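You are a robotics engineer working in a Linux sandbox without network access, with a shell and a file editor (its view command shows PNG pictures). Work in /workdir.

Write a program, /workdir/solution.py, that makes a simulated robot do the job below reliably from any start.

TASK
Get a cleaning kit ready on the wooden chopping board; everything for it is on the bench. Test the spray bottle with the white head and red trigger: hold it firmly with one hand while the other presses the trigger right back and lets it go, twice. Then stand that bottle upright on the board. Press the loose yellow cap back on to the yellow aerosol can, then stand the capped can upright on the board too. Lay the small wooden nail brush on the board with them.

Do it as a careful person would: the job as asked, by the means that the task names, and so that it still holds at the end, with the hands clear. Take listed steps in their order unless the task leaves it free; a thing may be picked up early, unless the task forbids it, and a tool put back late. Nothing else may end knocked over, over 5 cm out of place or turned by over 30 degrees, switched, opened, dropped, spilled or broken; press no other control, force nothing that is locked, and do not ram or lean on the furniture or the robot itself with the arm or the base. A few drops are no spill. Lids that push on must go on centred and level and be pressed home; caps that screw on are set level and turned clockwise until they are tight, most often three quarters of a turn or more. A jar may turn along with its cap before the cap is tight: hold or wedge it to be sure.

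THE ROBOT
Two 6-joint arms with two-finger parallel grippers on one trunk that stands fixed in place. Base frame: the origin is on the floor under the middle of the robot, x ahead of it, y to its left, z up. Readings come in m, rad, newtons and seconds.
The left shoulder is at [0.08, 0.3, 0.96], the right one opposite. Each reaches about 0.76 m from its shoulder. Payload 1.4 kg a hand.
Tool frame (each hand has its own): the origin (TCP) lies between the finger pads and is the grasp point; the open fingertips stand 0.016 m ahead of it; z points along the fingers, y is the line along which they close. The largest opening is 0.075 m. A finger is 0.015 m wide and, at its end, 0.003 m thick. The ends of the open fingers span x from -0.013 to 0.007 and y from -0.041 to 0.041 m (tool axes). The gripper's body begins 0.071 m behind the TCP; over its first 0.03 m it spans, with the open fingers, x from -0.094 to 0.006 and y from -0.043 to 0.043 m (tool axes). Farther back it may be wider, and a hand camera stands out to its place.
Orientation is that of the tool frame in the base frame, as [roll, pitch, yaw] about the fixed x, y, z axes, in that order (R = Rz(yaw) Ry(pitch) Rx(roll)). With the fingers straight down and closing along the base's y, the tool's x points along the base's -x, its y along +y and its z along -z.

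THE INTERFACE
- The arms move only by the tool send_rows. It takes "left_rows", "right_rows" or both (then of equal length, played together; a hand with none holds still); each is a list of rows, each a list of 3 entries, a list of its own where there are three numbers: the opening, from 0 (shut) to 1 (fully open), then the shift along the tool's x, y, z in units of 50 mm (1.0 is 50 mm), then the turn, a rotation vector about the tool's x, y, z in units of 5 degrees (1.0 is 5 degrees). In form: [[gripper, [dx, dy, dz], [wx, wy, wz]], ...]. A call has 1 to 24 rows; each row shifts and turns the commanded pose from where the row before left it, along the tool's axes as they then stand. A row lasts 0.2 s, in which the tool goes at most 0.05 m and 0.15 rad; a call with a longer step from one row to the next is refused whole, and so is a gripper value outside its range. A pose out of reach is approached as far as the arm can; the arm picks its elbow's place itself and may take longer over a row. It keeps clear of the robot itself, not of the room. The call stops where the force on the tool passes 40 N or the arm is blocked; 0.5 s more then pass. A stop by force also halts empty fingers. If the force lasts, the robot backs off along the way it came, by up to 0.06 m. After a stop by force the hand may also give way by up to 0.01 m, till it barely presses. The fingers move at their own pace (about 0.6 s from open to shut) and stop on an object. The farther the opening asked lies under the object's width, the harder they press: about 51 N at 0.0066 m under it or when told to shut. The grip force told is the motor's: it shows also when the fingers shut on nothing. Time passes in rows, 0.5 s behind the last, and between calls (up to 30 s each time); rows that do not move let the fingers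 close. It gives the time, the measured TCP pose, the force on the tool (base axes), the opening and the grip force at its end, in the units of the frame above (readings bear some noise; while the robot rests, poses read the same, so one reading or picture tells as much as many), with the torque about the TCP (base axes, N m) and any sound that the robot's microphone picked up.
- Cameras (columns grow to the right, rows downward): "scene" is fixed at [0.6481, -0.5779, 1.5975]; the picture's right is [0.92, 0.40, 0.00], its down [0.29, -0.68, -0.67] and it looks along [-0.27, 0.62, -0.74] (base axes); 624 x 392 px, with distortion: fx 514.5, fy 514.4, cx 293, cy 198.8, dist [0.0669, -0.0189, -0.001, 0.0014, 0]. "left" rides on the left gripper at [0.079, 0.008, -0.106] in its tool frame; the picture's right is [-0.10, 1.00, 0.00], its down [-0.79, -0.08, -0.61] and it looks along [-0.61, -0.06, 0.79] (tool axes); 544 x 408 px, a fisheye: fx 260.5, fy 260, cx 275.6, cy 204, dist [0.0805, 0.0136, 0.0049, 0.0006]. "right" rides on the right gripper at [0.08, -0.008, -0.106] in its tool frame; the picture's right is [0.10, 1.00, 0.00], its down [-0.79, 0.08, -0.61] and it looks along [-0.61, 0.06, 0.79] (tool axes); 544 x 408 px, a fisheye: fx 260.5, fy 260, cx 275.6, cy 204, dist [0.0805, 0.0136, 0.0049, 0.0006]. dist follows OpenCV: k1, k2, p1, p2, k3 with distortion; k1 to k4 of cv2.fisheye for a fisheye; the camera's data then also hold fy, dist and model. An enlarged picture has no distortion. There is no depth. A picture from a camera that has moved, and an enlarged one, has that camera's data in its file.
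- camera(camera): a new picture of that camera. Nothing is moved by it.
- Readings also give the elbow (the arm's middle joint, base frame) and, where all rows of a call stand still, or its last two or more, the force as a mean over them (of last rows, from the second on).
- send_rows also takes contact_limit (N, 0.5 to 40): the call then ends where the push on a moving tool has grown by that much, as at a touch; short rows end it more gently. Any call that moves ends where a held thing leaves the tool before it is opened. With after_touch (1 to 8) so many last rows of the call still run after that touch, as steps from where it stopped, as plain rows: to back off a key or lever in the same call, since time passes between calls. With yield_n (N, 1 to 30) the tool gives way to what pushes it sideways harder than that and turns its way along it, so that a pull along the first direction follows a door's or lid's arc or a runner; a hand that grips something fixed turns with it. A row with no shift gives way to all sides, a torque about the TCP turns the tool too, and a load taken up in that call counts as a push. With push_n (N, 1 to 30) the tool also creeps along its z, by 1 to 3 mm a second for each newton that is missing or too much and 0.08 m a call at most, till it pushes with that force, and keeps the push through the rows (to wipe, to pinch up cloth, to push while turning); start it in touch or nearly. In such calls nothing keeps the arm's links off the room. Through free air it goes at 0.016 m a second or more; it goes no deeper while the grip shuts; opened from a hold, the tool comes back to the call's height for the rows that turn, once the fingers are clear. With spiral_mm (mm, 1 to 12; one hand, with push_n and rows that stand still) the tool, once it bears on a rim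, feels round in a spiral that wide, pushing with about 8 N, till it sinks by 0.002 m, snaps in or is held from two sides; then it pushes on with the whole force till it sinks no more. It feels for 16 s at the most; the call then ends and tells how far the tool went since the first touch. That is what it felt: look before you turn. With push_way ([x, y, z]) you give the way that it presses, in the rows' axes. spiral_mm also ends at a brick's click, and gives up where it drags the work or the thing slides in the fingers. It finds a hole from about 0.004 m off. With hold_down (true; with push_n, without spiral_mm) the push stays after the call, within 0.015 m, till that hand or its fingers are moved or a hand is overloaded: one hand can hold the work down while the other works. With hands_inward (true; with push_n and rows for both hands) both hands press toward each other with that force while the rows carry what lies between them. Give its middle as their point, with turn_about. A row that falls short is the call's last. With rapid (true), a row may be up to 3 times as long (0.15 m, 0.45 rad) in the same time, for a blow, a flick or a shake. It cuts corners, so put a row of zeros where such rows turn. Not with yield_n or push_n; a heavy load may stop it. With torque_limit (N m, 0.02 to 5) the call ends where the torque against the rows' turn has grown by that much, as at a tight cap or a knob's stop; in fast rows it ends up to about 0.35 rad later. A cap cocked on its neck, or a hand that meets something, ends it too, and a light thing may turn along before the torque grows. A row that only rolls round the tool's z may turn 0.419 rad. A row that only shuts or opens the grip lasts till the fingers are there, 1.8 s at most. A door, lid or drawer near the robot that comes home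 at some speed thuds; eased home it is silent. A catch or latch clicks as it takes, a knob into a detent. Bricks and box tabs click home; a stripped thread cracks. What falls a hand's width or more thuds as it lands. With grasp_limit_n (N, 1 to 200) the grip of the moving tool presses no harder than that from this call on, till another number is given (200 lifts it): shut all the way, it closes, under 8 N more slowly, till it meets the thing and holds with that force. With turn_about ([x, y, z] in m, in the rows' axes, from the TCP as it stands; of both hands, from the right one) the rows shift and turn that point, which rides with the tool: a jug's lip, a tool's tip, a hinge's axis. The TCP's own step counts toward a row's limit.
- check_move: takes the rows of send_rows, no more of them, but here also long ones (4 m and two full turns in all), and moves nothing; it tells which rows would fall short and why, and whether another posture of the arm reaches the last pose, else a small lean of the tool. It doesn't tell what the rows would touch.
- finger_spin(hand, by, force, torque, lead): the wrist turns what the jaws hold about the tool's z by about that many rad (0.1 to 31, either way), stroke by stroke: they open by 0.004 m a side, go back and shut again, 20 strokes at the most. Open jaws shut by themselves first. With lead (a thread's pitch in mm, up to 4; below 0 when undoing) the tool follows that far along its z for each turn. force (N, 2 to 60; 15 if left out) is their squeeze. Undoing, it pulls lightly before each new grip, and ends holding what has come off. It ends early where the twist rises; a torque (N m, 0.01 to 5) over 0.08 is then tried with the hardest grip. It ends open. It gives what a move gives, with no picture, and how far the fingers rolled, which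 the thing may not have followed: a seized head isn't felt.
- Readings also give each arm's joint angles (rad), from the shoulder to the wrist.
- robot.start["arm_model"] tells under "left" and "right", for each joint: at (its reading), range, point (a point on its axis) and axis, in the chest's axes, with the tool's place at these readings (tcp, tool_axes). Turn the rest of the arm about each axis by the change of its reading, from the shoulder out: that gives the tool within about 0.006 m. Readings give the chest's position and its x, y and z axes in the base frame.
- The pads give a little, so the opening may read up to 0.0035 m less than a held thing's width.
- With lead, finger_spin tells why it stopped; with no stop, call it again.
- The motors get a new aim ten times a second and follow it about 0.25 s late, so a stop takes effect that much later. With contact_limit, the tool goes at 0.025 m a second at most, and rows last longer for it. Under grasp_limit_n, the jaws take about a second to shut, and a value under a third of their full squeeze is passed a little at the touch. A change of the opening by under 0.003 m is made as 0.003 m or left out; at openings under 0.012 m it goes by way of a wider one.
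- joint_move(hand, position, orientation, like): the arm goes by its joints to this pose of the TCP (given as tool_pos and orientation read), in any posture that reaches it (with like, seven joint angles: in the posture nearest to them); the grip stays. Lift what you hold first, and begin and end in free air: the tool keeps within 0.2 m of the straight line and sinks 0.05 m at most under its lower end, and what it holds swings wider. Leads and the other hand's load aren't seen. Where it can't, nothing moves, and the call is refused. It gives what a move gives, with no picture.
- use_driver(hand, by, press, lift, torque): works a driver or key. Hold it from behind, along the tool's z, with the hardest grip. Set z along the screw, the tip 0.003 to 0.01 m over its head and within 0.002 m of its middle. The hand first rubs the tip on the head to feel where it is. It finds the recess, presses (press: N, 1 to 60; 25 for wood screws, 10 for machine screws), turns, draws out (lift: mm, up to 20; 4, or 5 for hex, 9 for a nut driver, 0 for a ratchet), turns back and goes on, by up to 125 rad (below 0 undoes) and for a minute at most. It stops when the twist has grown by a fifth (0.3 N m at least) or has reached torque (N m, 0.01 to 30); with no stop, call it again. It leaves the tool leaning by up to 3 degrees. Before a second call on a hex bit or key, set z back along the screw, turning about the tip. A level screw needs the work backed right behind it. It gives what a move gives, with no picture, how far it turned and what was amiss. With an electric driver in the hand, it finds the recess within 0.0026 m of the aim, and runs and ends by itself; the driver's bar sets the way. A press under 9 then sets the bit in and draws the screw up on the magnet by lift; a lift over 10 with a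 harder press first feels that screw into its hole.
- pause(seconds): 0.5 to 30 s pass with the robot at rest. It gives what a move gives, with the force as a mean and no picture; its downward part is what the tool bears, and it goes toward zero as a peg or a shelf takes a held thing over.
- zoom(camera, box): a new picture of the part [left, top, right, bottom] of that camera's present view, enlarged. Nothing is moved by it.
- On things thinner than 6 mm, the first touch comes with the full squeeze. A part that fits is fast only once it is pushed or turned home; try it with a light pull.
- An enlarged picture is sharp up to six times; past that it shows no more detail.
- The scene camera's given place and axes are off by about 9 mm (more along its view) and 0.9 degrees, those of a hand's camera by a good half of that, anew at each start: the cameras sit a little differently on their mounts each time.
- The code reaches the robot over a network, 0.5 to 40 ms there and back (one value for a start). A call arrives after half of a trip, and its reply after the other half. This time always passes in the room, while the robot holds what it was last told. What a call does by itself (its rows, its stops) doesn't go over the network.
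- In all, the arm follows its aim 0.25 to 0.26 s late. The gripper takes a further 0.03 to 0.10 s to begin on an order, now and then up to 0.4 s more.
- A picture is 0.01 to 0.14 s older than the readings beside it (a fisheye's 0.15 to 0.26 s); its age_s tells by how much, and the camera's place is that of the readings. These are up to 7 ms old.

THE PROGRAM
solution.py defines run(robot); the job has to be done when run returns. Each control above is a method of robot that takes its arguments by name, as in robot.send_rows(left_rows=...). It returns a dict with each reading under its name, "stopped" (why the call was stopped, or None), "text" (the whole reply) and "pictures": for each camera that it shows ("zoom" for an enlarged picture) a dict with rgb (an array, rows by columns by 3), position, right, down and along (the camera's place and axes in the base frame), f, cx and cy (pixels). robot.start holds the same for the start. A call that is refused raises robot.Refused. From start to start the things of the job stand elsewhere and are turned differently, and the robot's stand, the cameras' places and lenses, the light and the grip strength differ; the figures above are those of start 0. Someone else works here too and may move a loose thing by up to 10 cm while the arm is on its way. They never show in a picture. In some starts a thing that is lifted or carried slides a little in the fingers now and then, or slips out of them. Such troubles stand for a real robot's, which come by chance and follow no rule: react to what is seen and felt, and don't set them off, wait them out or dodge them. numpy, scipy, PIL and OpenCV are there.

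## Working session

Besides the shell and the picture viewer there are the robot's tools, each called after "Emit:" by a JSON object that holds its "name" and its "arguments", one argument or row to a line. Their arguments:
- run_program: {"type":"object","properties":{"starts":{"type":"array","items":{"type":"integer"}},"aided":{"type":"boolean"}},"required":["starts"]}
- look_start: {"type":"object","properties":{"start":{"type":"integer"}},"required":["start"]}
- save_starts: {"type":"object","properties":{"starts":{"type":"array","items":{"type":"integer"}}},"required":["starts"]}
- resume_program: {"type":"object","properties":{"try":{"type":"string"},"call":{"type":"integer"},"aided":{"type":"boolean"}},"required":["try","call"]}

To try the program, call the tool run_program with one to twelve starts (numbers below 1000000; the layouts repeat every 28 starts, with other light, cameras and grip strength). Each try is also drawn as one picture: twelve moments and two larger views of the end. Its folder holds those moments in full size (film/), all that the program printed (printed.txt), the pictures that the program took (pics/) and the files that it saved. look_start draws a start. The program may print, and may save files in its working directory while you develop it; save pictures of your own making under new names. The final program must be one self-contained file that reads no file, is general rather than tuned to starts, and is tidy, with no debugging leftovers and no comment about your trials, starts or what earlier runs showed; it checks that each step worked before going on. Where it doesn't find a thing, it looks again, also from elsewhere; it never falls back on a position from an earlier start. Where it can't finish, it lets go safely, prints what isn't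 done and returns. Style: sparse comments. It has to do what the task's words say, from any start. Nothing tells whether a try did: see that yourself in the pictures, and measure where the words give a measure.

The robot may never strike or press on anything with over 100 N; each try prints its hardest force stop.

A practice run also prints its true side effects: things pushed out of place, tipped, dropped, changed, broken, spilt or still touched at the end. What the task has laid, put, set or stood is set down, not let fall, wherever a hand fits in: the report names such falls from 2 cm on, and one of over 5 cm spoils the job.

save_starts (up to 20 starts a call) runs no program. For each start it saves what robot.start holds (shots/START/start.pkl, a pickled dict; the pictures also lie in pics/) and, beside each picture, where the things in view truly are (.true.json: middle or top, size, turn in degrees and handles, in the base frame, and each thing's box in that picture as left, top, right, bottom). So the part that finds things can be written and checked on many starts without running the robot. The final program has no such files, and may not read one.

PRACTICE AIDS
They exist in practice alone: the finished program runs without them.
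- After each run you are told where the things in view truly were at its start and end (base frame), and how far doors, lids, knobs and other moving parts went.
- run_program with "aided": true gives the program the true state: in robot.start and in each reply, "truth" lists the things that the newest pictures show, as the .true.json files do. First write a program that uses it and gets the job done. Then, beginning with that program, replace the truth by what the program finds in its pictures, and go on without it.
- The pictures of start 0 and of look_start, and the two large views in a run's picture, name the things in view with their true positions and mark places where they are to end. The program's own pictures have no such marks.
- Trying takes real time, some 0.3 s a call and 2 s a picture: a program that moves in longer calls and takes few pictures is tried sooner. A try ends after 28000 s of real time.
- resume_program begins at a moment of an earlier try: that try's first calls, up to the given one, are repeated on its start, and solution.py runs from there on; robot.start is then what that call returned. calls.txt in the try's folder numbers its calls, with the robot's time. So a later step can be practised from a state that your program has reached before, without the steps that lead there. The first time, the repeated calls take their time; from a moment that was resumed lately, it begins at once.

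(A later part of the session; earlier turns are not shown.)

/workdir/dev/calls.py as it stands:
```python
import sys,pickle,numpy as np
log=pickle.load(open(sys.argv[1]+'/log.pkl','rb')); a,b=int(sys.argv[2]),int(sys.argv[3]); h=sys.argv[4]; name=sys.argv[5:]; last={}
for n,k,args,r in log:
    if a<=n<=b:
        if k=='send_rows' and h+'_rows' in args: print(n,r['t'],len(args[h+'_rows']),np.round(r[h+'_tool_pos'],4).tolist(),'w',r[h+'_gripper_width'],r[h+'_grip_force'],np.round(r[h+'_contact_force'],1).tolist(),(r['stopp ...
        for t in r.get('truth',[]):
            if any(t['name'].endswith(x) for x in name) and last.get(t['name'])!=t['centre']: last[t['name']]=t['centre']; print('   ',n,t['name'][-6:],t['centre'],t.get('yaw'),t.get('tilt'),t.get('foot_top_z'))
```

```bash
cd /workdir; ls runs | tail -30; cat runs/031_start135/out.txt | head -150
```

```text
026_start120
026_start121
027_start121
028_start109
028_start120
028_start121
028_start77
028_start84
028_start92
029_start120
029_start122
029_start123
029_start124
029_start125
029_start126
029_start127
029_start128
030_start124
031_start129
031_start130
031_start131
031_start132
031_start133
031_start134
031_start135
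031_start136
031_start137
031_start138
031_start139
031_start140
== find the things 0 0
      search can () True [ 0.498 -0.112  0.856] e[-0 -0 -0]
      search spray bottle () True [ 0.611 -0.122  0.856] e[0 -1 -0] y-1
      search cap () True [ 0.525 -0.202  0.856] e[-1 1 -1]
      search nail brush () True [0.493 0.301 0.856] e[1 -2 -1] y1
      search board () True [0.573 0.093 0.856] e[-0 -1 -1] y-0
  bench 0.8564 cloud 501 edge 0.161
== test the spray bottle 33 29.5
  37 go<take<make_way<test_bottle:  (can 0.59/468 tle 0.62/499 cap 0.77/60 ush 0.40/74 ard 0.82/229)
  41 take<make_way<test_bottle: | CAN s0.67 n446 d1.7 m1 e[0 1 -0]  (tle 0.61/405 cap 0.24/5 ush 0.52/54 ard 0.86/236)
  43 take<make_way<test_bottle: | CAN s0.54 n114 d1.9 m1 e[2 1 -0]  (tle 0.57/63 cap 0.00/0 ush 0.52/18 ard 0.81/100)
  50 take<make_way<test_bottle: | CAN* s0.71 n266 d1.9 m2 e[1 1 0] tilt 1/1  (tle 0.63/335 cap 0.00/0 ush 0.40/22 ard 0.81/183)
  58 go<set_down<make_way<test_bottle: | CAN* s0.75 n261 d2.0 m1 e[1 2 0] tilt 2/1  (tle 0.62/254 cap 0.62/47 ush 0.00/0 ard 0.85/223)
  66 go<set_down<make_way<test_bottle: | CAN* s0.70 n244 d2.1 m1 e[1 2 1] tilt 1/1  (tle 0.64/371 cap 0.71/62 ush 0.00/0 ard 0.84/209)
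  74 go<set_down<make_way<test_bottle: | CAN* s0.67 n237 d2.2 m3 e[0 1 2] tilt 1/0  (tle 0.58/548 cap 0.78/84 ush 0.00/0 ard 0.75/143)
  82 set_down<make_way<test_bottle: | CAN* s0.69 n233 d2.2 m3 e[0 2 3] tilt 1/1  (tle 0.59/510 cap 0.76/75 ush 0.00/0 ard 0.79/103)
  92 set_down<make_way<test_bottle: | CAN s0.68 n429 d2.0 m2 e[-1 3 -0]  (tle 0.61/549 cap 0.78/92 ush 0.00/0 ard 0.81/117)
  96 go<take<test_bottle:  (can 0.64/294 tle 0.62/454 cap 0.68/62 ush 0.00/0 ard 0.84/176)
  100 take<test_bottle: | SPRAY BOTTLE s0.74 n569 d1.6 m2 e[-0 1 -0] y-0  (can 0.54/126 cap 0.65/88 ush 0.00/0 ard 0.88/182)
  103 take<test_bottle: | SPRAY BOTTLE s0.59 n211 d1.7 m1 e[0 1 -1] y-0  (can 0.00/0 cap 0.37/11 ush 0.00/0 ard 0.77/56)
   !! 107 ['heard: thud', 'stopped in row 2 (right hand): the held thing left the tool; the commanded pose is now the measured one']
Trying again: the spray bottle slipped out of the fingers.
      search spray bottle (0.14,) False  e[-107 55 69] y-76 tilt 0/90
  116 look_for_missing<recover: | SPRAY BOTTLE s0.00 n591 dinf m0 e[-107 55 69] y-76 tilt 0/90  (can 0.55/411 cap 0.80/122 ush 0.57/74 ard 0.79/305)
      search spray bottle (0.14,) False  e[-107 55 69] y-76 tilt 0/90
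      search spray bottle (0.14,) False  e[-107 55 69] y-76 tilt 0/90
  122 look_for_missing<recover: | SPRAY BOTTLE s-0.02 n585 dinf m0 e[-107 55 69] y-76 tilt 0/90  (can 0.63/483 cap 0.78/122 ush 0.41/74 ard 0.81/295)
      search spray bottle (0.14,) False  e[-107 55 69] y-76 tilt 0/90
      search spray bottle (0.14,) False  e[-107 55 69] y-76 tilt 0/90
  127 look_for_missing<recover: | SPRAY BOTTLE s-0.00 n582 dinf m0 e[-107 55 69] y-76 tilt 0/90  (can 0.60/402 cap 0.78/122 ush 0.53/58 ard 0.76/265)
      search spray bottle (inf,) False  e[-107 55 69] y-76 tilt 0/90
      search spray bottle (0.14,) False  e[-107 55 69] y-76 tilt 0/90
  133 look_for_missing<recover: | SPRAY BOTTLE s-0.03 n625 dinf m0 e[-107 55 69] y-76 tilt 0/90  (can 0.65/518 cap 0.74/122 ush 0.67/116 ard 0.79/374)
      search spray bottle (inf,) False  e[-107 55 69] y-76 tilt 0/90
Trying again: the spray bottle can't be found.
      search spray bottle (0.14,) False  e[-107 55 69] y-76 tilt 0/90
  139 look_for_missing<recover: | SPRAY BOTTLE s-0.00 n585 dinf m0 e[-107 55 69] y-76 tilt 0/90  (can 0.56/406 cap 0.82/122 ush 0.64/74 ard 0.79/311)
      search spray bottle (0.14,) False  e[-107 55 69] y-76 tilt 0/90
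      search spray bottle (0.14,) False  e[-107 55 69] y-76 tilt 0/90
  145 look_for_missing<recover: | SPRAY BOTTLE s-0.03 n581 dinf m0 e[-107 55 69] y-76 tilt 0/90  (can 0.66/507 cap 0.77/122 ush 0.39/74 ard 0.78/286)
      search spray bottle (0.14,) False  e[-107 55 69] y-76 tilt 0/90
      search spray bottle (0.14,) False  e[-107 55 69] y-76 tilt 0/90
  150 look_for_missing<recover: | SPRAY BOTTLE s-0.02 n575 dinf m0 e[-107 55 69] y-76 tilt 0/90  (can 0.59/426 cap 0.78/122 ush 0.53/58 ard 0.75/256)
      search spray bottle (inf,) False  e[-107 55 69] y-76 tilt 0/90
      search spray bottle (0.14,) False  e[-107 55 69] y-76 tilt 0/90
  156 look_for_missing<recover: | SPRAY BOTTLE s-0.02 n624 dinf m0 e[-107 55 69] y-76 tilt 0/90  (can 0.64/517 cap 0.74/122 ush 0.67/120 ard 0.79/373)
      search spray bottle (inf,) False  e[-107 55 69] y-76 tilt 0/90
Trying again: the spray bottle can't be found.
      search spray bottle (0.14,) False  e[-107 55 69] y-76 tilt 0/90
  162 look_for_missing<recover: | SPRAY BOTTLE s-0.04 n583 dinf m0 e[-107 55 69] y-76 tilt 0/90  (can 0.56/409 cap 0.82/122 ush 0.59/74 ard 0.81/310)
      search spray bottle (0.14,) False  e[-107 55 69] y-76 tilt 0/90
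      search spray bottle (0.14,) False  e[-107 55 69] y-76 tilt 0/90
  168 look_for_missing<recover: | SPRAY BOTTLE s-0.05 n588 dinf m0 e[-107 55 69] y-76 tilt 0/90  (can 0.64/501 cap 0.78/122 ush 0.44/74 ard 0.84/289)
      search spray bottle (0.14,) False  e[-107 55 69] y-76 tilt 0/90
      search spray bottle (0.14,) False  e[-107 55 69] y-76 tilt 0/90
  173 look_for_missing<recover: | SPRAY BOTTLE s-0.00 n580 dinf m0 e[-107 55 69] y-76 tilt 0/90  (can 0.61/415 cap 0.81/122 ush 0.56/58 ard 0.75/259)
      search spray bottle (inf,) False  e[-107 55 69] y-76 tilt 0/90
      search spray bottle (0.14,) False  e[-107 55 69] y-76 tilt 0/90
  179 look_for_missing<recover: | SPRAY BOTTLE s-0.04 n624 dinf m0 e[-107 55 69] y-76 tilt 0/90  (can 0.64/517 cap 0.72/122 ush 0.66/120 ard 0.79/372)
      search spray bottle (inf,) False  e[-107 55 69] y-76 tilt 0/90
Trying again: the spray bottle can't be found.
      search spray bottle (0.14,) False  e[-107 55 69] y-76 tilt 0/90
  185 look_for_missing<recover: | SPRAY BOTTLE s-0.03 n581 dinf m0 e[-107 55 69] y-76 tilt 0/90  (can 0.57/412 cap 0.82/122 ush 0.62/74 ard 0.78/315)
      search spray bottle (0.14,) False  e[-107 55 69] y-76 tilt 0/90
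      search spray bottle (0.14,) False  e[-107 55 69] y-76 tilt 0/90
  191 look_for_missing<recover: | SPRAY BOTTLE s-0.00 n586 dinf m0 e[-107 55 69] y-76 tilt 0/90  (can 0.64/500 cap 0.78/124 ush 0.44/74 ard 0.82/289)
      search spray bottle (0.14,) False  e[-107 55 69] y-76 tilt 0/90
      search spray bottle (0.14,) False  e[-107 55 69] y-76 tilt 0/90
  196 look_for_missing<recover: | SPRAY BOTTLE s-0.03 n574 dinf m0 e[-107 55 69] y-76 tilt 0/90  (can 0.59/415 cap 0.78/122 ush 0.59/58 ard 0.77/259)
      search spray bottle (inf,) False  e[-107 55 69] y-76 tilt 0/90
      search spray bottle (0.14,) False  e[-107 55 69] y-76 tilt 0/90
  202 look_for_missing<recover: | SPRAY BOTTLE s-0.04 n624 dinf m0 e[-107 55 69] y-76 tilt 0/90  (can 0.64/522 cap 0.75/122 ush 0.67/121 ard 0.79/372)
      search spray bottle (inf,) False  e[-107 55 69] y-76 tilt 0/90
Trying again: the spray bottle can't be found.
      search spray bottle (0.14,) False  e[-107 55 69] y-76 tilt 0/90
  208 look_for_missing<recover: | SPRAY BOTTLE s-0.02 n584 dinf m0 e[-107 55 69] y-76 tilt 0/90  (can 0.58/411 cap 0.83/122 ush 0.64/74 ard 0.80/309)
      search spray bottle (0.14,) False  e[-107 55 69] y-76 tilt 0/90
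      search spray bottle (0.14,) False  e[-107 55 69] y-76 tilt 0/90
  214 look_for_missing<recover: | SPRAY BOTTLE s-0.04 n582 dinf m0 e[-107 55 69] y-76 tilt 0/90  (can 0.65/500 cap 0.77/124 ush 0.41/76 ard 0.83/289)
      search spray bottle (0.14,) False  e[-107 55 69] y-76 tilt 0/90
      search spray bottle (0.14,) False  e[-107 55 69] y-76 tilt 0/90
  219 look_for_missing<recover: | SPRAY BOTTLE s-0.02 n572 dinf m0 e[-107 55 69] y-76 tilt 0/90  (can 0.59/417 cap 0.77/122 ush 0.58/59 ard 0.75/259)
      search spray bottle (inf,) False  e[-107 55 69] y-76 tilt 0/90
      search spray bottle (0.14,) False  e[-107 55 69] y-76 tilt 0/90
  225 look_for_missing<recover: | SPRAY BOTTLE s-0.03 n623 dinf m0 e[-107 55 69] y-76 tilt 0/90  (can 0.64/519 cap 0.73/122 ush 0.69/120 ard 0.78/374)
      search spray bottle (inf,) False  e[-107 55 69] y-76 tilt 0/90
Trying again: the spray bottle can't be found.
      search spray bottle (0.14,) False  e[-107 55 69] y-76 tilt 0/90
  231 look_for_missing<recover: | SPRAY BOTTLE s-0.01 n584 dinf m0 e[-107 55 69] y-76 tilt 0/90  (can 0.57/402 cap 0.82/122 ush 0.64/74 ard 0.80/313)
      search spray bottle (0.14,) False  e[-107 55 69] y-76 tilt 0/90
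      search spray bottle (0.14,) False  e[-107 55 69] y-76 tilt 0/90
  237 look_for_missing<recover: | SPRAY BOTTLE s-0.04 n585 dinf m0 e[-107 55 69] y-76 tilt 0/90  (can 0.64/497 cap 0.79/122 ush 0.43/74 ard 0.80/294)
      search spray bottle (0.14,) False  e[-107 55 69] y-76 tilt 0/90
      search spray bottle (0.14,) False  e[-107 55 69] y-76 tilt 0/90
  242 look_for_missing<recover: | SPRAY BOTTLE s-0.05 n574 dinf m0 e[-107 55 69] y-76 tilt 0/90  (can 0.59/416 cap 0.80/122 ush 0.63/58 ard 0.76/265)
      search spray bottle (inf,) False  e[-107 55 69] y-76 tilt 0/90
      search spray bottle (0.14,) False  e[-107 55 69] y-76 tilt 0/90
  248 look_for_missing<recover: | SPRAY BOTTLE s-0.03 n624 dinf m0 e[-107 55 69] y-76 tilt 0/90  (can 0.64/516 cap 0.75/122 ush 0.65/118 ard 0.79/374)
      search spray bottle (inf,) False  e[-107 55 69] y-76 tilt 0/90
Trying again: the spray bottle can't be found.
      search spray bottle (0.14,) False  e[-107 55 69] y-76 tilt 0/90
  254 look_for_missing<recover: | SPRAY BOTTLE s-0.01 n583 dinf m0 e[-107 55 69] y-76 tilt 0/90  (can 0.57/410 cap 0.83/122 ush 0.65/74 ard 0.80/310)
      search spray bottle (0.14,) False  e[-107 55 69] y-76 tilt 0/90
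      search spray bottle (0.14,) False  e[-107 55 69] y-76 tilt 0/90
  260 look_for_missing<recover: | SPRAY BOTTLE s-0.01 n582 dinf m0 e[-107 55 69] y-76 tilt 0/90  (can 0.64/501 cap 0.78/124 ush 0.38/74 ard 0.79/291)
      search spray bottle (0.14,) False  e[-107 55 69] y-76 tilt 0/90
      search spray bottle (0.14,) False  e[-107 55 69] y-76 tilt 0/90
  265 look_for_missing<recover: | SPRAY BOTTLE s-0.01 n585 dinf m0 e[-107 55 69] y-76 tilt 0/90  (can 0.57/414 cap 0.77/122 ush 0.55/59 ard 0.76/261)
      search spray bottle (inf,) False  e[-107 55 69] y-76 tilt 0/90
      search spray bottle (0.14,) False  e[-107 55 69] y-76 tilt 0/90
  271 look_for_missing<recover: | SPRAY BOTTLE s-0.05 n625 dinf m0 e[-107 55 69] y-76 tilt 0/90  (can 0.64/520 cap 0.74/122 ush 0.67/117 ard 0.78/373)
      search spray bottle (inf,) False  e[-107 55 69] y-76 tilt 0/90
Trying again: the spray bottle can't be found.
      search spray bottle (0.14,) False  e[-107 55 69] y-76 tilt 0/90
  277 look_for_missing<recover: | SPRAY BOTTLE s-0.02 n579 dinf m0 e[-107 55 69] y-76 tilt 0/90  (can 0.58/412 cap 0.81/122 ush 0.63/74 ard 0.80/313)
      search spray bottle (0.14,) False  e[-107 55 69] y-76 tilt 0/90
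      search spray bottle (0.14,) False  e[-107 55 69] y-76 tilt 0/90
  283 look_for_missing<recover: | SPRAY BOTTLE s-0.03 n589 dinf m0 e[-107 55 69] y-76 tilt 0/90  (can 0.65/493 cap 0.79/122 ush 0.43/74 ard 0.82/287)
      search spray bottle (0.14,) False  e[-107 55 69] y-76 tilt 0/90
      search spray bottle (0.14,) False  e[-107 55 69] y-76 tilt 0/90
  288 look_for_missing<recover: | SPRAY BOTTLE s-0.05 n575 dinf m0 e[-107 55 69] y-76 tilt 0/90  (can 0.58/410 cap 0.79/122 ush 0.58/59 ard 0.77/257)
      search spray bottle (inf,) False  e[-107 55 69] y-76 tilt 0/90
      search spray bottle (0.14,) False  e[-107 55 69] y-76 tilt 0/90
  294 look_for_missing<recover: | SPRAY BOTTLE s-0.01 n623 dinf m0 e[-107 55 69] y-76 tilt 0/90  (can 0.61/518 cap 0.73/124 ush 0.67/121 ard 0.78/374)
      search spray bottle (inf,) False  e[-107 55 69] y-76 tilt 0/90
Trying again: the spray bottle can't be found.
      search spray bottle (0.14,) False  e[-107 55 69] y-76 tilt 0/90
  300 look_for_missing<recover: | SPRAY BOTTLE s-0.02 n587 dinf m0 e[-107 55 69] y-76 tilt 0/90  (can 0.57/408 cap 0.82/122 ush 0.61/74 ard 0.80/310)
      search spray bottle (0.14,) False  e[-107 55 69] y-76 tilt 0/90
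      search spray bottle (0.14,) False  e[-107 55 69] y-76 tilt 0/90
  306 look_for_missing<recover: | SPRAY BOTTLE s-0.02 n587 dinf m0 e[-107 55 69] y-76 tilt 0/90  (can 0.64/497 cap 0.76/122 ush 0.39/74 ard 0.80/293)
      search spray bottle (0.14,) False  e[-107 55 69] y-76 tilt 0/90
      search spray bottle (0.14,) False  e[-107 55 69] y-76 tilt 0/90
  311 look_for_missing<recover: | SPRAY BOTTLE s-0.04 n573 dinf m0 e[-107 55 69] y-76 tilt 0/90  (can 0.58/415 cap 0.75/122 ush 0.55/59 ard 0.77/261)
      search spray bottle (inf,) False  e[-107 55 69] y-76 tilt 0/90
      search spray bottle (0.14,) False  e[-107 55 69] y-76 tilt 0/90
  317 look_for_missing<recover: | SPRAY BOTTLE s-0.05 n625 dinf m0 e[-107 55 69] y-76 tilt 0/90  (can 0.64/518 cap 0.74/122 ush 0.67/119 ard 0.78/372)
      search spray bottle (inf,) False  e[-107 55 69] y-76 tilt 0/90
Trying again: the spray bottle can't be found.
      search spray bottle (0.14,) False  e[-107 55 69] y-76 tilt 0/90
  323 look_for_missing<recover: | SPRAY BOTTLE s-0.02 n584 dinf m0 e[-107 55 69] y-76 tilt 0/90  (can 0.58/411 cap 0.83/122 ush 0.62/74 ard 0.80/313)
      search spray bottle (0.14,) False  e[-107 55 69] y-76 tilt 0/90
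      search spray bottle (0.14,) False  e[-107 55 69] y-76 tilt 0/90
  329 look_for_missing<recover: | SPRAY BOTTLE s-0.03 n577 dinf m0 e[-107 55 69] y-76 tilt 0/90  (can 0.65/502 cap 0.78/124 ush 0.42/74 ard 0.81/289)
      search spray bottle (0.14,) False  e[-107 55 69] y-76 tilt 0/90
      search spray bottle (0.14,) False  e[-107 55 69] y-76 tilt 0/90
  334 look_for_missing<recover: | SPRAY BOTTLE s-0.05 n576 dinf m0 e[-107 55 69] y-76 tilt 0/90  (can 0.59/417 cap 0.79/122 ush 0.53/56 ard 0.76/259)
      search spray bottle (inf,) False  e[-107 55 69] y-76 tilt 0/90
      search spray bottle (0.14,) False  e[-107 55 69] y-76 tilt 0/90
  340 look_for_missing<recover: | SPRAY BOTTLE s-0.04 n624 dinf m0 e[-107 55 69] y-76 tilt 0/90  (can 0.63/518 cap 0.74/122 ush 0.67/117 ard 0.79/372)
```

```bash
cd /workdir; cat src/f_job.py
```

```text
# ---------------------------------------------------------------- the job

STAND_OFF = .075
PINCH_STAND_OFF = .05
HOVER = .025
BOTTLE_HOLD = Pose([-.01, 0, .102], pointing(0, 11))
PINCH = Pose([.0075, 0, .191], pointing(-104, -20)).back(.008)  # one finger before the trigger, one behind the collar
LOOKOUTS = [(.34, .23, .27), (.32, .13, .3), (.39, .36, .27), (.3, .3, .18)]


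def facing(arm, hold, spot, skew=0.0):
    """The upright pose on a spot at which a hand with this hold points away from its shoulder."""
    return upright(spot, bearing(spot - arm.base.p) + skew + 90 - bearing(hold.R[:, 1]))


def risk(gap):
    return np.exp(-np.asarray(gap) / .01)


class Job:
    """Each step starts from the room as it is, so it can be taken up again after a setback."""

    def __init__(self, robot):
        self.body = Body(robot)
        self.left, self.right = self.body.arms
        self.can, self.bottle, self.cap, self.brush, self.board = things = make_things()
        self.room = Room(self.body.arms, list(things))
        self.eyes = Eyes(self.body, self.room)
        self.sprays = self.setbacks = 0

    def steps(self):
        return [("find the things", self.find_things),
                ("test the spray bottle", self.test_bottle),
                ("stand the bottle on the board", lambda: self.put_on_board(self.bottle, self.can, self.brush)),
                ("press the cap on to the can", self.cap_can),
                ("stand the can on the board", lambda: self.put_on_board(self.can, self.brush)),
                ("lay the nail brush on the board", lambda: self.put_on_board(self.brush)),
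                ("check the kit with the hands clear", self.check_kit)]

    def persist(self, step, tries=12):
        for self.setbacks in range(tries):
            try:
                if self.setbacks:
                    self.recover()
                return step()
            except Unfinished as setback:
                if self.setbacks == tries - 1:
                    raise
                print(f"Trying again: {setback}.")

    def recover(self):
        for arm in self.body.arms:
            if arm.near and not arm.held:
                self.let_go(arm)
        self.look_for_missing()

    def give_up(self):
        for arm in self.body.arms:
            with suppress(Unfinished):
                if arm.held:
                    self.put_back(arm)
                elif arm.near:
                    self.let_go(arm)

    # ------------------------------------------------------------ looking

    def find_things(self):
        if not self.body.landmarks:
            self.eyes.survey()
        self.look_for_missing()

    def watch(self, arm, thing, lookout=0):
        """Draws an idle hand back to where its camera sees a thing below the fingers."""
        point = thing.pose(thing.middle) if thing.pose else np.array([.55, 0, self.room.bench])
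        ahead, aside, height = LOOKOUTS[lookout]
        aside = aside if lookout else np.clip(arm.side * point[1] + .15, aside, .4)
        for out, lower in product(np.arange(0, .16, .05), np.arange(0, .13, .02)):
            place = np.array([ahead, arm.side * (aside + out), self.room.bench + height - lower])
            down = np.degrees(np.arctan2((place - point)[2], np.hypot(*(place - point)[:2]) + .13))
            tool = Pose(place, pointing(np.clip(bearing(point - place), -65, 65), down + 16))
            if arm.slack(arm.posture(tool)) > .08 and self.room.clearances(arm, arm.posture(tool)).min() > .005:
                self.go(arm, tool, watchful=False)
                return

    def look_for_missing(self):
        for thing in self.room.things:
            views, idle = [], [arm for arm in self.body.arms if not arm.held]
            for lookout in range(len(LOOKOUTS)):
                if thing.doubt < WELL_SEEN:
                    break
                for arm in idle:
                    with suppress(Unfinished):
                        self.watch(arm, thing, lookout)
                views += self.eyes.observe(thing) if thing.pose else self.eyes.observe()
                if thing.doubt > WELL_SEEN and not self.room.holder(thing):
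                    self.eyes.search(thing, views, np.inf if lookout > 1 else .14)
            if thing.doubt == np.inf:
                if self.room.holder(thing):
                    self.put_back(self.room.holder(thing))
                raise Unfinished(f"the {thing.name} can't be found")

    def confirm(self, *things, within=.012, needed=True, arms=None):
        """Looks, and breaks the step off if one of these isn't seen or if anything has moved."""
        before = [(thing, thing.pose) for thing in self.room.things]
        self.eyes.observe(*things, arms=arms)
        for thing, pose in before:
            distance, angle = (pose @ Pose(thing.middle)).gap(thing.pose @ Pose(thing.middle))
            if distance > within + thing.blur or thing.period and angle > .2 + 10 * thing.blur:
                raise Unfinished(f"the {thing.name} has moved")
            if needed and thing in things and thing.doubt > WELL_SEEN:
                raise Unfinished(f"the {thing.name} isn't seen well")

    # ------------------------------------------------------------ moving about

    def go(self, arm, goal, watchful=True):
        path = self.room.route(arm, goal)
        if path is None:
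            raise Unfinished(f"the {arm.name} arm finds no free way")
        gone = np.cumsum(np.linalg.norm(np.diff(chain(arm.base, path)[0][-1], axis=0), axis=1))
        load, speed = ([arm.held], .05) if arm.held else ([], .16)
        legs = int(gone[-1] / (.09 if arm.laden else .16) * watchful) + 1
        stops = [0, *np.searchsorted(gone, gone[-1] * np.arange(1, legs) / legs) + 1, len(path)]
        for first, last in zip(stops, stops[1:]):
            if first:
                self.confirm(*load, needed=False)
            stopped = self.body.follow({arm: path[first:last + 1]}, speed, rest=1)
            if stopped or arm.pose.gap(arm.forward(path[:last + 1][-1]))[0] > .03:
                self.confirm(*load)
                raise Unfinished(f"the {arm.name} arm didn't get where it was sent")

    def other(self, arm):
        return self.left if arm is self.right else self.right

    # ------------------------------------------------------------ taking and putting

    def holds(self, thing, arm):
        """Poses of the tool on a thing, each with a penalty."""
        place, outward = thing.pose.p, bearing(thing.pose.p - arm.base.p)
        if thing is self.bottle:
            return [(thing.pose @ upright([0, 0, 0], skew) @ BOTTLE_HOLD, abs(skew) / 50) for skew in range(-24, 25, 8)]
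        if thing is self.brush:
            return [(thing.pose @ Pose((.027 + higher) * Z, turn(X * np.radians(lean)) @ pointing(end + skew, dip)),
                     abs(skew) / 60 + abs(lean) / 40 + abs(dip - 62) / 200 + 100 * higher)
                    for end, skew, lean, dip, higher in product((0, 180), range(-30, 31, 10), range(-20, 21, 10),
                                                                (85, 72, 62, 54, 47), (0, .008, .016))]
        if thing is self.cap:
            ways = [(.027, dip) for dip in (56, 50, 64, 45, 41)]
        else:  # high enough for the gripper's body to pass over the can
            ways = [(max(.135, thing.shell[:, 2].max() - .032 / np.sin(np.radians(dip))), dip) for dip in (20, 12, 28)]
        return [(Pose(place + height * Z, pointing(outward + skew, dip)).back(-.003), abs(skew) / 300 + rank / 20)
                for skew in range(-60, 61, 15) for rank, (height, dip) in enumerate(ways)]

    def best_hold(self, thing, destination):
        """A hold that is free to come at, and with which the thing can be brought where it goes."""
        choices = []
        for arm in self.body.arms if thing in (self.can, self.brush) else [self.right]:
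            for tool, penalty in self.holds(thing, arm):
                path = np.array([arm.posture(tool.back(d)) for d in np.linspace(0, STAND_OFF, 5)])
                slack = min(arm.slack(path).min(), arm.slack(arm.posture(tool.moved(.05 * Z))))
                if slack < .03:
                    continue
                gap = self.room.clearances(arm, path, FULL_OPENING, (thing, self.other(arm)))[1:].min()
                if gap > .002:
                    hold = thing.pose.inverse() @ tool
                    arrival = facing(arm, hold, destination + HOVER * Z) @ hold
                    penalty += min(risk(arm.slack(arm.posture(arrival)) / 10), 2)
                    penalty += ((arm is self.left) != (thing is self.brush)) + risk(gap) + risk(slack / 10)
                    choices.append((penalty + .1 * self.setbacks * self.room.random.random(), arm, hold))
        if not choices:
            thing.doubt = np.inf
            raise Unfinished(f"no hand can get at the {thing.name}")
        return min(choices, key=lambda choice: choice[0])[1:]

    def take(self, thing, destination):
        body, arm = self.body, self.room.holder(thing)
        if arm and np.linalg.norm(arm.grasp.inverse().p - arm.gripped_at) > thing.leeway:
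            self.put_back(arm)
        if self.room.holder(thing):
            return arm
        arm, hold = self.best_hold(thing, destination)
        self.watch(self.other(arm), thing)
        self.go(arm, (thing.pose @ hold).back(STAND_OFF))
        self.confirm(thing, needed=not thing.blur)
        arm.near, tool = thing, thing.pose @ hold
        body.straight(arm, tool.back(.045), tool)
        body.settle(arm, tool, .003)
        if not thing.blur:
            self.confirm(thing, within=.007, needed=False, arms=[arm])
        body.grip(arm, 0, thing.squeeze)
        if abs(arm.width - thing.width) > .007:
            raise Unfinished(f"the fingers missed the {thing.name}")
        arm.hold(thing)
        body.bear(arm, thing.weight)
        body.straight(arm, tool.moved(HOVER * Z), rest=1)
        self.confirm(thing, within=.007)
        return arm

    def set_down(self, arm, place):
        thing = arm.held
        self.go(arm, arm.bringing(place.moved(HOVER * Z)))
        self.confirm(thing, within=.02, needed=False)
        self.lower(arm, place)
        self.confirm(thing, within=.02)

    def put_back(self, arm):
        """Sets a load down right below if it is level and free there, else where it was taken from."""
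        thing, room = arm.held, self.room
        place = upright(room.resting(thing.pose(thing.middle)), thing.pose.yaw)
        foot = room.resting(place(thing.parts[0].rings[0]))
        gaps = room.clearances(arm, self.body.line(arm, arm.pose, arm.bringing(place)), ignore=[self.board])[1:]
        if np.ptp(foot[:, 2]) or self.eyes.edge.local(foot)[:, 0].min() < 0 or gaps.min() < -.003:
            place = arm.taken_from
            self.go(arm, arm.bringing(place.moved(HOVER * Z)), watchful=False)
        self.lower(arm, place)

    def lower(self, arm, place):
        """Lets go only when the load rests: the hand must not sink any farther as it leans on it."""
        for _ in range(4):
            height = np.clip((arm.held.pose.p - place.p)[2], 0, .012)
            self.body.straight(arm, arm.bringing(place.moved(height * Z)), arm.bringing(place), speed=.03)
            q, level = arm.q, arm.pose.p[2]
            self.body.bear(arm, -1.5)
            sunk = level - arm.pose.p[2]
            if sunk < .008:
                self.let_go(arm)
                return
            self.body.bear(arm, arm.held.weight, q)
            place = place.moved(-sunk * Z)
        raise Unfinished(f"the {arm.held.name} finds nothing to rest on")

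    def let_go(self, arm, distance=STAND_OFF):
        """Takes the strain off, opens, and draws the fingers away from the thing they are at."""
        thing, arm.held = arm.near, None
        self.body.bear(arm, 0)
        self.body.grip(arm, thing.opening)
        self.body.straight(arm, arm.pose.back(distance).moved(.005 * Z))
        if arm.opening < 1:
            self.body.grip(arm, FULL_OPENING)
        arm.near = None
        if not self.room.holder(thing):
            foot = self.can.pose(CAP_SEAT * Z) if thing is self.cap and self.cap_offset() < .02 else None
            thing.pose = upright(self.room.resting(thing.pose(thing.middle)) if foot is None else foot, thing.pose.yaw)
            thing.doubt = np.inf

    def placing_costs(self, thing, arm, hold, options, ignore):
        """For places on the board (x, y and the hand's skew): the thing's poses, their costs, and the room taken."""
        poses = [facing(arm, hold, self.room.resting(self.board.pose([x, y, 0])), skew) for x, y, skew in options]
        postures = np.array([[arm.posture(step) for step in (tool, tool.back(STAND_OFF), tool.moved(HOVER * Z))]
                             for pose in poses for tool in [pose @ hold]])
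        cost = risk(np.maximum(arm.slack(postures).min(axis=1) - .05, -.1) / 4)
        cost += risk([2 * self.rim_gap(thing, pose) - .016 - thing.blur for pose in poses])
        centres, radii = arm.balls(postures, thing.opening, loaded=False)
        centres = np.concatenate([centres.reshape(len(poses), -1, 3), [pose(thing.shell) for pose in poses]], axis=1)
        radii = np.pad(np.tile(radii, 3), (0, len(thing.shell)))
        for standing in self.room.things:
            if standing not in (*ignore, self.board):
                cost += risk((standing.distance(centres) - radii).min(axis=1))
        cost += [4 * pose.gap(thing.pose)[0] ** 2 for pose in poses] + (options[:, 2] / 200) ** 2
        return poses, cost, centres, radii

    def board_place(self, arm, later):
        """A place for the held thing that leaves room for later ones and the hands that bring them."""
        jobs = [(arm.held, arm, arm.grasp.inverse())]
        for thing in later:
            with suppress(Unfinished):
                jobs.append((thing, *self.best_hold(thing, self.board.pose(BOARD_TOP * Z))))
        best = np.zeros((len(jobs), 3))
        for spread, count in ((1, 100), (.4, 50), (.15, 40)):
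            options = best[:, None] + spread * self.room.random.uniform(-1, 1, (len(jobs), count, 3)) * [.095, .055, 45]
            options[:, 0] = best
            total, laid = 0, []
            for axis, (thing, hand, hold) in enumerate(jobs):
                poses, cost, centres, radii = self.placing_costs(thing, hand, hold, options[axis], [arm.held, *later])
                total = np.expand_dims(total, axis) + cost
                for earlier_axis, (earlier, places) in enumerate(laid):
                    gaps = [(earlier.distance(centres, place) - radii).min(axis=1) for place in places]
                    total = total + np.expand_dims(risk(gaps), [i for i in range(axis) if i != earlier_axis])
                laid.append((thing, poses))
            choice = np.unravel_index(total.argmin(), total.shape)
            best = options[range(len(jobs)), choice]
        return laid[0][1][choice[0]]

    def rim_gap(self, thing, pose):
        """How far inside the board's edge the foot of a thing stays."""
        foot = self.board.pose.local(pose(thing.parts[0].rings[0]))
        return (self.board.shell.max(axis=0) - np.abs(foot))[:, :2].min()

    def on_board(self, thing):
        return not self.room.holder(thing) and self.rim_gap(thing, thing.pose) > .005

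    def put_on_board(self, thing, *later):
        if not self.on_board(thing):
            arm = self.take(thing, self.board.pose(BOARD_TOP * Z))
            self.watch(self.other(arm), self.board)
            self.confirm(self.board)
            self.set_down(arm, self.board_place(arm, later))
        if not self.on_board(thing):
            raise Unfinished(f"the {thing.name} stands too near the board's edge")

    # ------------------------------------------------------------ the spray bottle

    def testing_place(self):
        """Where both hands reach the bottle with ease, close above the board."""
        tools = [(self.right, BOTTLE_HOLD), (self.left, PINCH), (self.left, PINCH.back(PINCH_STAND_OFF))]

        def merit(place):
            slack = min(arm.slack(arm.posture(place @ tool)) for arm, tool in tools)
            return min(slack, .18 + .03 * self.setbacks) + min(self.rim_gap(self.bottle, place), .03) / 2

        return max((upright([x, y, self.room.bench + BOARD_TOP + .03], yaw) for x, y, yaw in
                    product(np.arange(.46, .69, .025), np.arange(-.1, .19, .025), range(40, 81, 10))), key=merit)

    def make_way(self):
        """Stands the can aside, out of the bottle's way and where it can be capped."""
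        arm, can = self.right, self.can
        tools = [place @ BOTTLE_HOLD for place in
                 (self.bottle.pose, self.testing_place(), facing(arm, BOTTLE_HOLD, self.board.pose.p))]
        stops = [arm.posture(tool) for tool in (tools[0].back(.1), *tools)]
        swept = np.vstack([between(a, b, .1) for a, b in zip(stops, stops[1:])]
                          + [arm.posture(min(self.holds(self.cap, arm), key=lambda hold: hold[1])[0])])
        centres, radii = arm.balls(swept, FULL_OPENING, loaded=False)

        def cost(spot):
            place, reach = upright(spot), np.hypot(*(spot - arm.base.p)[:2])
            gaps = [(can.distance(centres, place) - radii).min(), .49 - reach, reach - .33]
            gaps += [thing.distance(place(can.shell)).min() - .01 for thing in self.room.things if thing is not can]
            return risk(gaps).sum() + np.linalg.norm(spot - can.pose.p)

        if self.room.holder(can) or cost(can.pose.p) > .3:
            spots, clutter = self.eyes.bare_spots()
            spot = spots[np.argmin([cost(spot) for spot in spots] + clutter)]
            arm = self.take(can, spot)
            self.set_down(arm, facing(arm, arm.grasp.inverse(), spot))

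    def test_bottle(self):
        body, bottle, presser = self.body, self.bottle, self.left
        if not self.room.holder(bottle):
            self.make_way()
        place = self.testing_place()
        holder = self.take(bottle, place.p)
        self.go(holder, holder.bringing(place))
        self.confirm(bottle)
        self.go(presser, (bottle.pose @ PINCH).back(PINCH_STAND_OFF))
        self.confirm(bottle, arms=[presser])
        presser.near, tool = bottle, bottle.pose @ PINCH
        body.straight(presser, tool.back(.03))
        body.settle(presser, tool.back(.03), .002)
        body.straight(presser, tool, speed=.03)
        body.settle(presser, tool, .003)
        while self.sprays < 2:
            body.heard = ""
            body.grip(presser, 0)
            if not (.045 < presser.width < .059 and "click" in body.heard):
                raise Unfinished("the trigger didn't go right back")
            body.grip(presser, FULL_OPENING)
            self.sprays += 1
        self.let_go(presser, PINCH_STAND_OFF)

    # ------------------------------------------------------------ the cap

    def cap_offset(self):
        return np.linalg.norm(self.cap.pose.p - self.can.pose(CAP_SEAT * Z))

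    def cap_centred(self, tolerance):
        aside = np.hypot(*self.can.pose.local(self.cap.pose.p)[:2])
        return self.cap.doubt < WELL_SEEN and aside < tolerance and self.cap_offset() < .005 and self.cap.pose.tilt < 3

    def cap_can(self):
        if self.setbacks % 2 or self.room.holder(self.cap) or not self.cap_centred(.002):
            self.seat_cap()
        if "snap" not in self.body.heard:
            self.press_home(self.right)
        if "snap" not in self.body.heard:
            raise Unfinished("the cap didn't snap on")
        self.room.things.remove(self.cap)
        self.can.build(CAPPED_CAN)

    def seat_cap(self):
        body, can, cap = self.body, self.can, self.cap
        arm = self.take(cap, can.pose(.235 * Z))

        def over_can(height):
            return arm.bringing(facing(arm, arm.grasp.inverse(), can.pose(height * Z)))

        self.watch(self.other(arm), can)
        self.go(arm, over_can(.252))
        self.confirm(can, cap, within=.008)
        try:
            body.straight(arm, over_can(.236), speed=.02)
            body.straight(arm, over_can(.22), speed=.02)
            self.confirm(can, cap, within=.008)
            for tolerance in np.linspace(.001, .002, 6):
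                body.straight(arm, over_can(.22), over_can(CAP_SEAT + .001), speed=.02)
                if self.cap_centred(tolerance):
                    self.confirm(can, cap, within=.008)
                    if self.cap_centred(tolerance + .0005):
                        self.let_go(arm)
                        self.eyes.observe(can, cap)
                        return
            raise Unfinished("the cap won't centre on the can")
        finally:
            if arm.held:
                body.straight(arm, arm.pose.moved((.252 - can.pose.local(cap.pose.p)[2]) * Z), speed=.03)

    def press_home(self, arm):
        if not self.cap_centred(.0025):
            raise Unfinished("the cap doesn't sit true on the can")
        body, top = self.body, self.cap.pose(.04 * Z)
        for dip in range(70, 20, -3):
            tool = Pose(top, pointing(bearing(top - arm.base.p), dip)) @ Pose(-FINGERTIP)
            if arm.slack(arm.posture(tool.moved(.02 * Z))) > .15:
                break
        body.grip(arm, 0)
        self.go(arm, tool.moved(.02 * Z))
        body.straight(arm, tool.moved(.006 * Z), speed=.03)
        body.settle(arm, tool.moved(.006 * Z), .003)
        body.straight(arm, tool.moved(-.004 * Z), speed=.02)
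        body.bear(arm, -2)
        touch, q = arm.pose.p, arm.q
        for force in range(5, min(30 + self.setbacks, 36), 3):
            stopped = body.bear(arm, -force, q, rows=2)
            if stopped or "snap" in body.heard or np.hypot(*(arm.pose.p - touch)[:2]) > .008:
                break
        body.bear(arm, 0, q, rows=6)
        body.straight(arm, tool.moved(.02 * Z))
        body.grip(arm, FULL_OPENING)

    def check_kit(self):
        kit = self.bottle, self.can, self.brush
        for thing in kit:
            self.put_on_board(thing)
        for arm in self.body.arms:
            self.watch(arm, self.board)
        self.confirm(self.board)


def run(robot):
    job = Job(robot)
    steps = job.steps()
    for done, (_, step) in enumerate(steps):
        try:
            job.persist(step)
        except (Unfinished, robot.Refused) as reason:
            job.give_up()
            print(f"Stopped because {reason}. Not done: {'; '.join(name for name, _ in steps[done:])}.")
            return
    print("The cleaning kit is ready on the board.")
```

```bash
cd /workdir; dev/py dev/calls.py runs/031_start135 100 112 right "spray" 2>&1 | cut -c1-260; ls runs/031_start135 runs/031_start135/film; grep -c Trying runs/031_*/out.txt; grep -h Trying runs/031_start1{29,30,31,32,33,34,36,37,38,39,40}/out.txt; sed -n 100,112p runs/031_start135/calls.txt | cut -c1-300
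```

```text
101 99.3 8 [0.602, -0.1241, 0.9608] w 0.0749 0.1 [-7.2, -2.9, -0.8] 
102 100.0 1 [0.6026, -0.1213, 0.9597] w 0.0749 0.1 [-2.1, -2.8, 2.5] 
104 102.7 4 [0.603, -0.1223, 0.9587] w 0.0522 28.9 [-1.2, -0.3, 1.0] 
105 103.8 3 [0.6032, -0.1228, 0.9599] w 0.0522 29.9 [0.0, -0.5, -4.9] 
106 104.7 2 [0.6026, -0.1237, 0.969] w 0.0522 29.5 [3.5, 2.1, -6.3] 
107 106.7 2 [0.6084, -0.1215, 1.0063] w 0.0168 0.1 [-0.5, -0.7, 1.5] stopped in row 2 (right hand): heard: thud
108 107.8 3 [0.6082, -0.121, 1.0065] w 0.0 0.0 [-0.3, 0.6, -0.9] 
109 109.8 4 [0.608, -0.1207, 1.0062] w 0.075 0.0 [0.4, 0.2, -0.4] 
110 111.9 8 [0.5331, -0.1203, 1.0194] w 0.075 0.1 [5.0, 2.1, -0.2] 
112 116.1 13 [0.3383, -0.2681, 1.1309] w 0.075 0.0 [0.2, 1.1, -3.3] 
runs/031_start135:
calls.txt
film
film.png
land.pkl
log.pkl
out.txt
pics
printed.txt
rise.txt
s0033.pkl
s0037.pkl
s0041.pkl
s0043.pkl
s0050.pkl
s0058.pkl
s0066.pkl
s0074.pkl
s0082.pkl
s0092.pkl
s0096.pkl
s0100.pkl
s0103.pkl
s0116.pkl
s0122.pkl
s0127.pkl
s0133.pkl
s0139.pkl
s0145.pkl
s0150.pkl
s0156.pkl
s0162.pkl
s0168.pkl
s0173.pkl
s0179.pkl
s0185.pkl
s0191.pkl
s0196.pkl
s0202.pkl
s0208.pkl
s0214.pkl
s0219.pkl
s0225.pkl
s0231.pkl
s0237.pkl
s0242.pkl
s0248.pkl
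s0254.pkl
s0260.pkl
s0265.pkl
s0271.pkl
s0277.pkl
s0283.pkl
s0288.pkl
s0294.pkl
s0300.pkl
s0306.pkl
s0311.pkl
s0317.pkl
s0323.pkl
s0329.pkl
s0334.pkl
s0340.pkl
s0346.pkl
s0352.pkl
s0357.pkl
s0363.pkl
solution.py
v002_left.png
v003_right.png
v005_left.png
v006_right.png
v008_left.png
v009_right.png
v011_left.png
v012_right.png
v014_left.png
v015_right.png
v017_left.png
v018_right.png
v020_left.png
v021_right.png
v023_left.png
v024_right.png
v026_left.png
v027_right.png
v029_left.png
v030_right.png
v032_left.png
v033_right.png
v036_left.png
v037_right.png
v039_left.png
v040_right.png
v041_zoom.png
v043_right.png
v048_left.png
v049_right.png
v050_zoom.png
v056_left.png
v057_right.png
v058_zoom.png
v064_left.png
v065_right.png
v066_zoom.png
v072_left.png
v073_right.png
v074_zoom.png
v080_left.png
v081_right.png
v082_zoom.png
v090_left.png
v091_right.png
v092_zoom.png
v095_left.png
v096_right.png
v098_left.png
v099_right.png
v100_zoom.png
v103_right.png
v113_left.png
v114_right.png
v115_zoom.png
v116_zoom.png
v119_left.png
v120_right.png
v121_zoom.png
v122_zoom.png
v124_left.png
v125_right.png
v126_zoom.png
v127_zoom.png
v130_left.png
v131_right.png
v132_zoom.png
v133_zoom.png
v136_left.png
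v137_right.png
v138_zoom.png
v139_zoom.png
v142_left.png
v143_right.png
v144_zoom.png
v145_zoom.png
v147_left.png
v148_right.png
v149_zoom.png
v150_zoom.png
v153_left.png
v154_right.png
v155_zoom.png
v156_zoom.png
v159_left.png
v160_right.png
v161_zoom.png
v162_zoom.png
v165_left.png
v166_right.png
v167_zoom.png
v168_zoom.png
v170_left.png
v171_right.png
v172_zoom.png
v173_zoom.png
v176_left.png
v177_right.png
v178_zoom.png
v179_zoom.png
v182_left.png
v183_right.png
v184_zoom.png
v185_zoom.png
v188_left.png
v189_right.png
v190_zoom.png
v191_zoom.png
v193_left.png
v194_right.png
v195_zoom.png
v196_zoom.png
v199_left.png
v200_right.png
v201_zoom.png
v202_zoom.png
v205_left.png
v206_right.png
v207_zoom.png
v208_zoom.png
v211_left.png
v212_right.png
v213_zoom.png
v214_zoom.png
v216_left.png
v217_right.png
v218_zoom.png
v219_zoom.png
v222_left.png
v223_right.png
v224_zoom.png
v225_zoom.png
v228_left.png
v229_right.png
v230_zoom.png
v231_zoom.png
v234_left.png
v235_right.png
v236_zoom.png
v237_zoom.png
v239_left.png
v240_right.png
v241_zoom.png
v242_zoom.png
v245_left.png
v246_right.png
v247_zoom.png
v248_zoom.png
v251_left.png
v252_right.png
v253_zoom.png
v254_zoom.png
v257_left.png
v258_right.png
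v259_zoom.png
v260_zoom.png
v262_left.png
v263_right.png
v264_zoom.png
v265_zoom.png
v268_left.png
v269_right.png
v270_zoom.png
v271_zoom.png
v274_left.png
v275_right.png
v276_zoom.png
v277_zoom.png
v280_left.png
v281_right.png
v282_zoom.png
v283_zoom.png
v285_left.png
v286_right.png
v287_zoom.png
v288_zoom.png
v291_left.png
v292_right.png
v293_zoom.png
v294_zoom.png
v297_left.png
v298_right.png
v299_zoom.png
v300_zoom.png
v303_left.png
v304_right.png
v305_zoom.png
v306_zoom.png
v308_left.png
v309_right.png
v310_zoom.png
v311_zoom.png
v314_left.png
v315_right.png
v316_zoom.png
v317_zoom.png
v320_left.png
v321_right.png
v322_zoom.png
v323_zoom.png
v326_left.png
v327_right.png
v328_zoom.png
v329_zoom.png
v331_left.png
v332_right.png
v333_zoom.png
v334_zoom.png
v337_left.png
v338_right.png
v339_zoom.png
v340_zoom.png
v343_left.png
v344_right.png
v345_zoom.png
v346_zoom.png
v349_left.png
v350_right.png
v351_zoom.png
v352_zoom.png
v354_left.png
v355_right.png
v356_zoom.png
v357_zoom.png
v360_left.png
v361_right.png
v362_zoom.png
v363_zoom.png

runs/031_start135/film:
00_0s.png
01_20s.png
02_57s.png
03_78s.png
04_97s.png
05_116s.png
06_143s.png
07_173s.png
08_207s.png
09_266s.png
10_316s.png
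11_364s.png
runs/031_start129/out.txt:0
runs/031_start130/out.txt:0
runs/031_start131/out.txt:3
runs/031_start132/out.txt:1
runs/031_start133/out.txt:0
runs/031_start134/out.txt:1
runs/031_start135/out.txt:11
runs/031_start136/out.txt:0
runs/031_start137/out.txt:0
runs/031_start138/out.txt:0
runs/031_start139/out.txt:0
runs/031_start140/out.txt:1
Trying again: the cap has moved.
Trying again: the can has moved.
Trying again: the can has moved.
Trying again: the fingers missed the nail brush.
Trying again: the can has moved.
Trying again: the nail brush has moved.
100 96.9 s zoom
101 99.3 s send_rows
102 100.0 s send_rows
103 100.0 s camera
104 102.7 s send_rows
105 103.8 s send_rows
106 104.7 s send_rows
107 106.7 s send_rows
108 107.8 s send_rows
109 109.8 s send_rows
110 111.9 s send_rows
111 113.0 s send_rows
112 116.1 s send_rows
```

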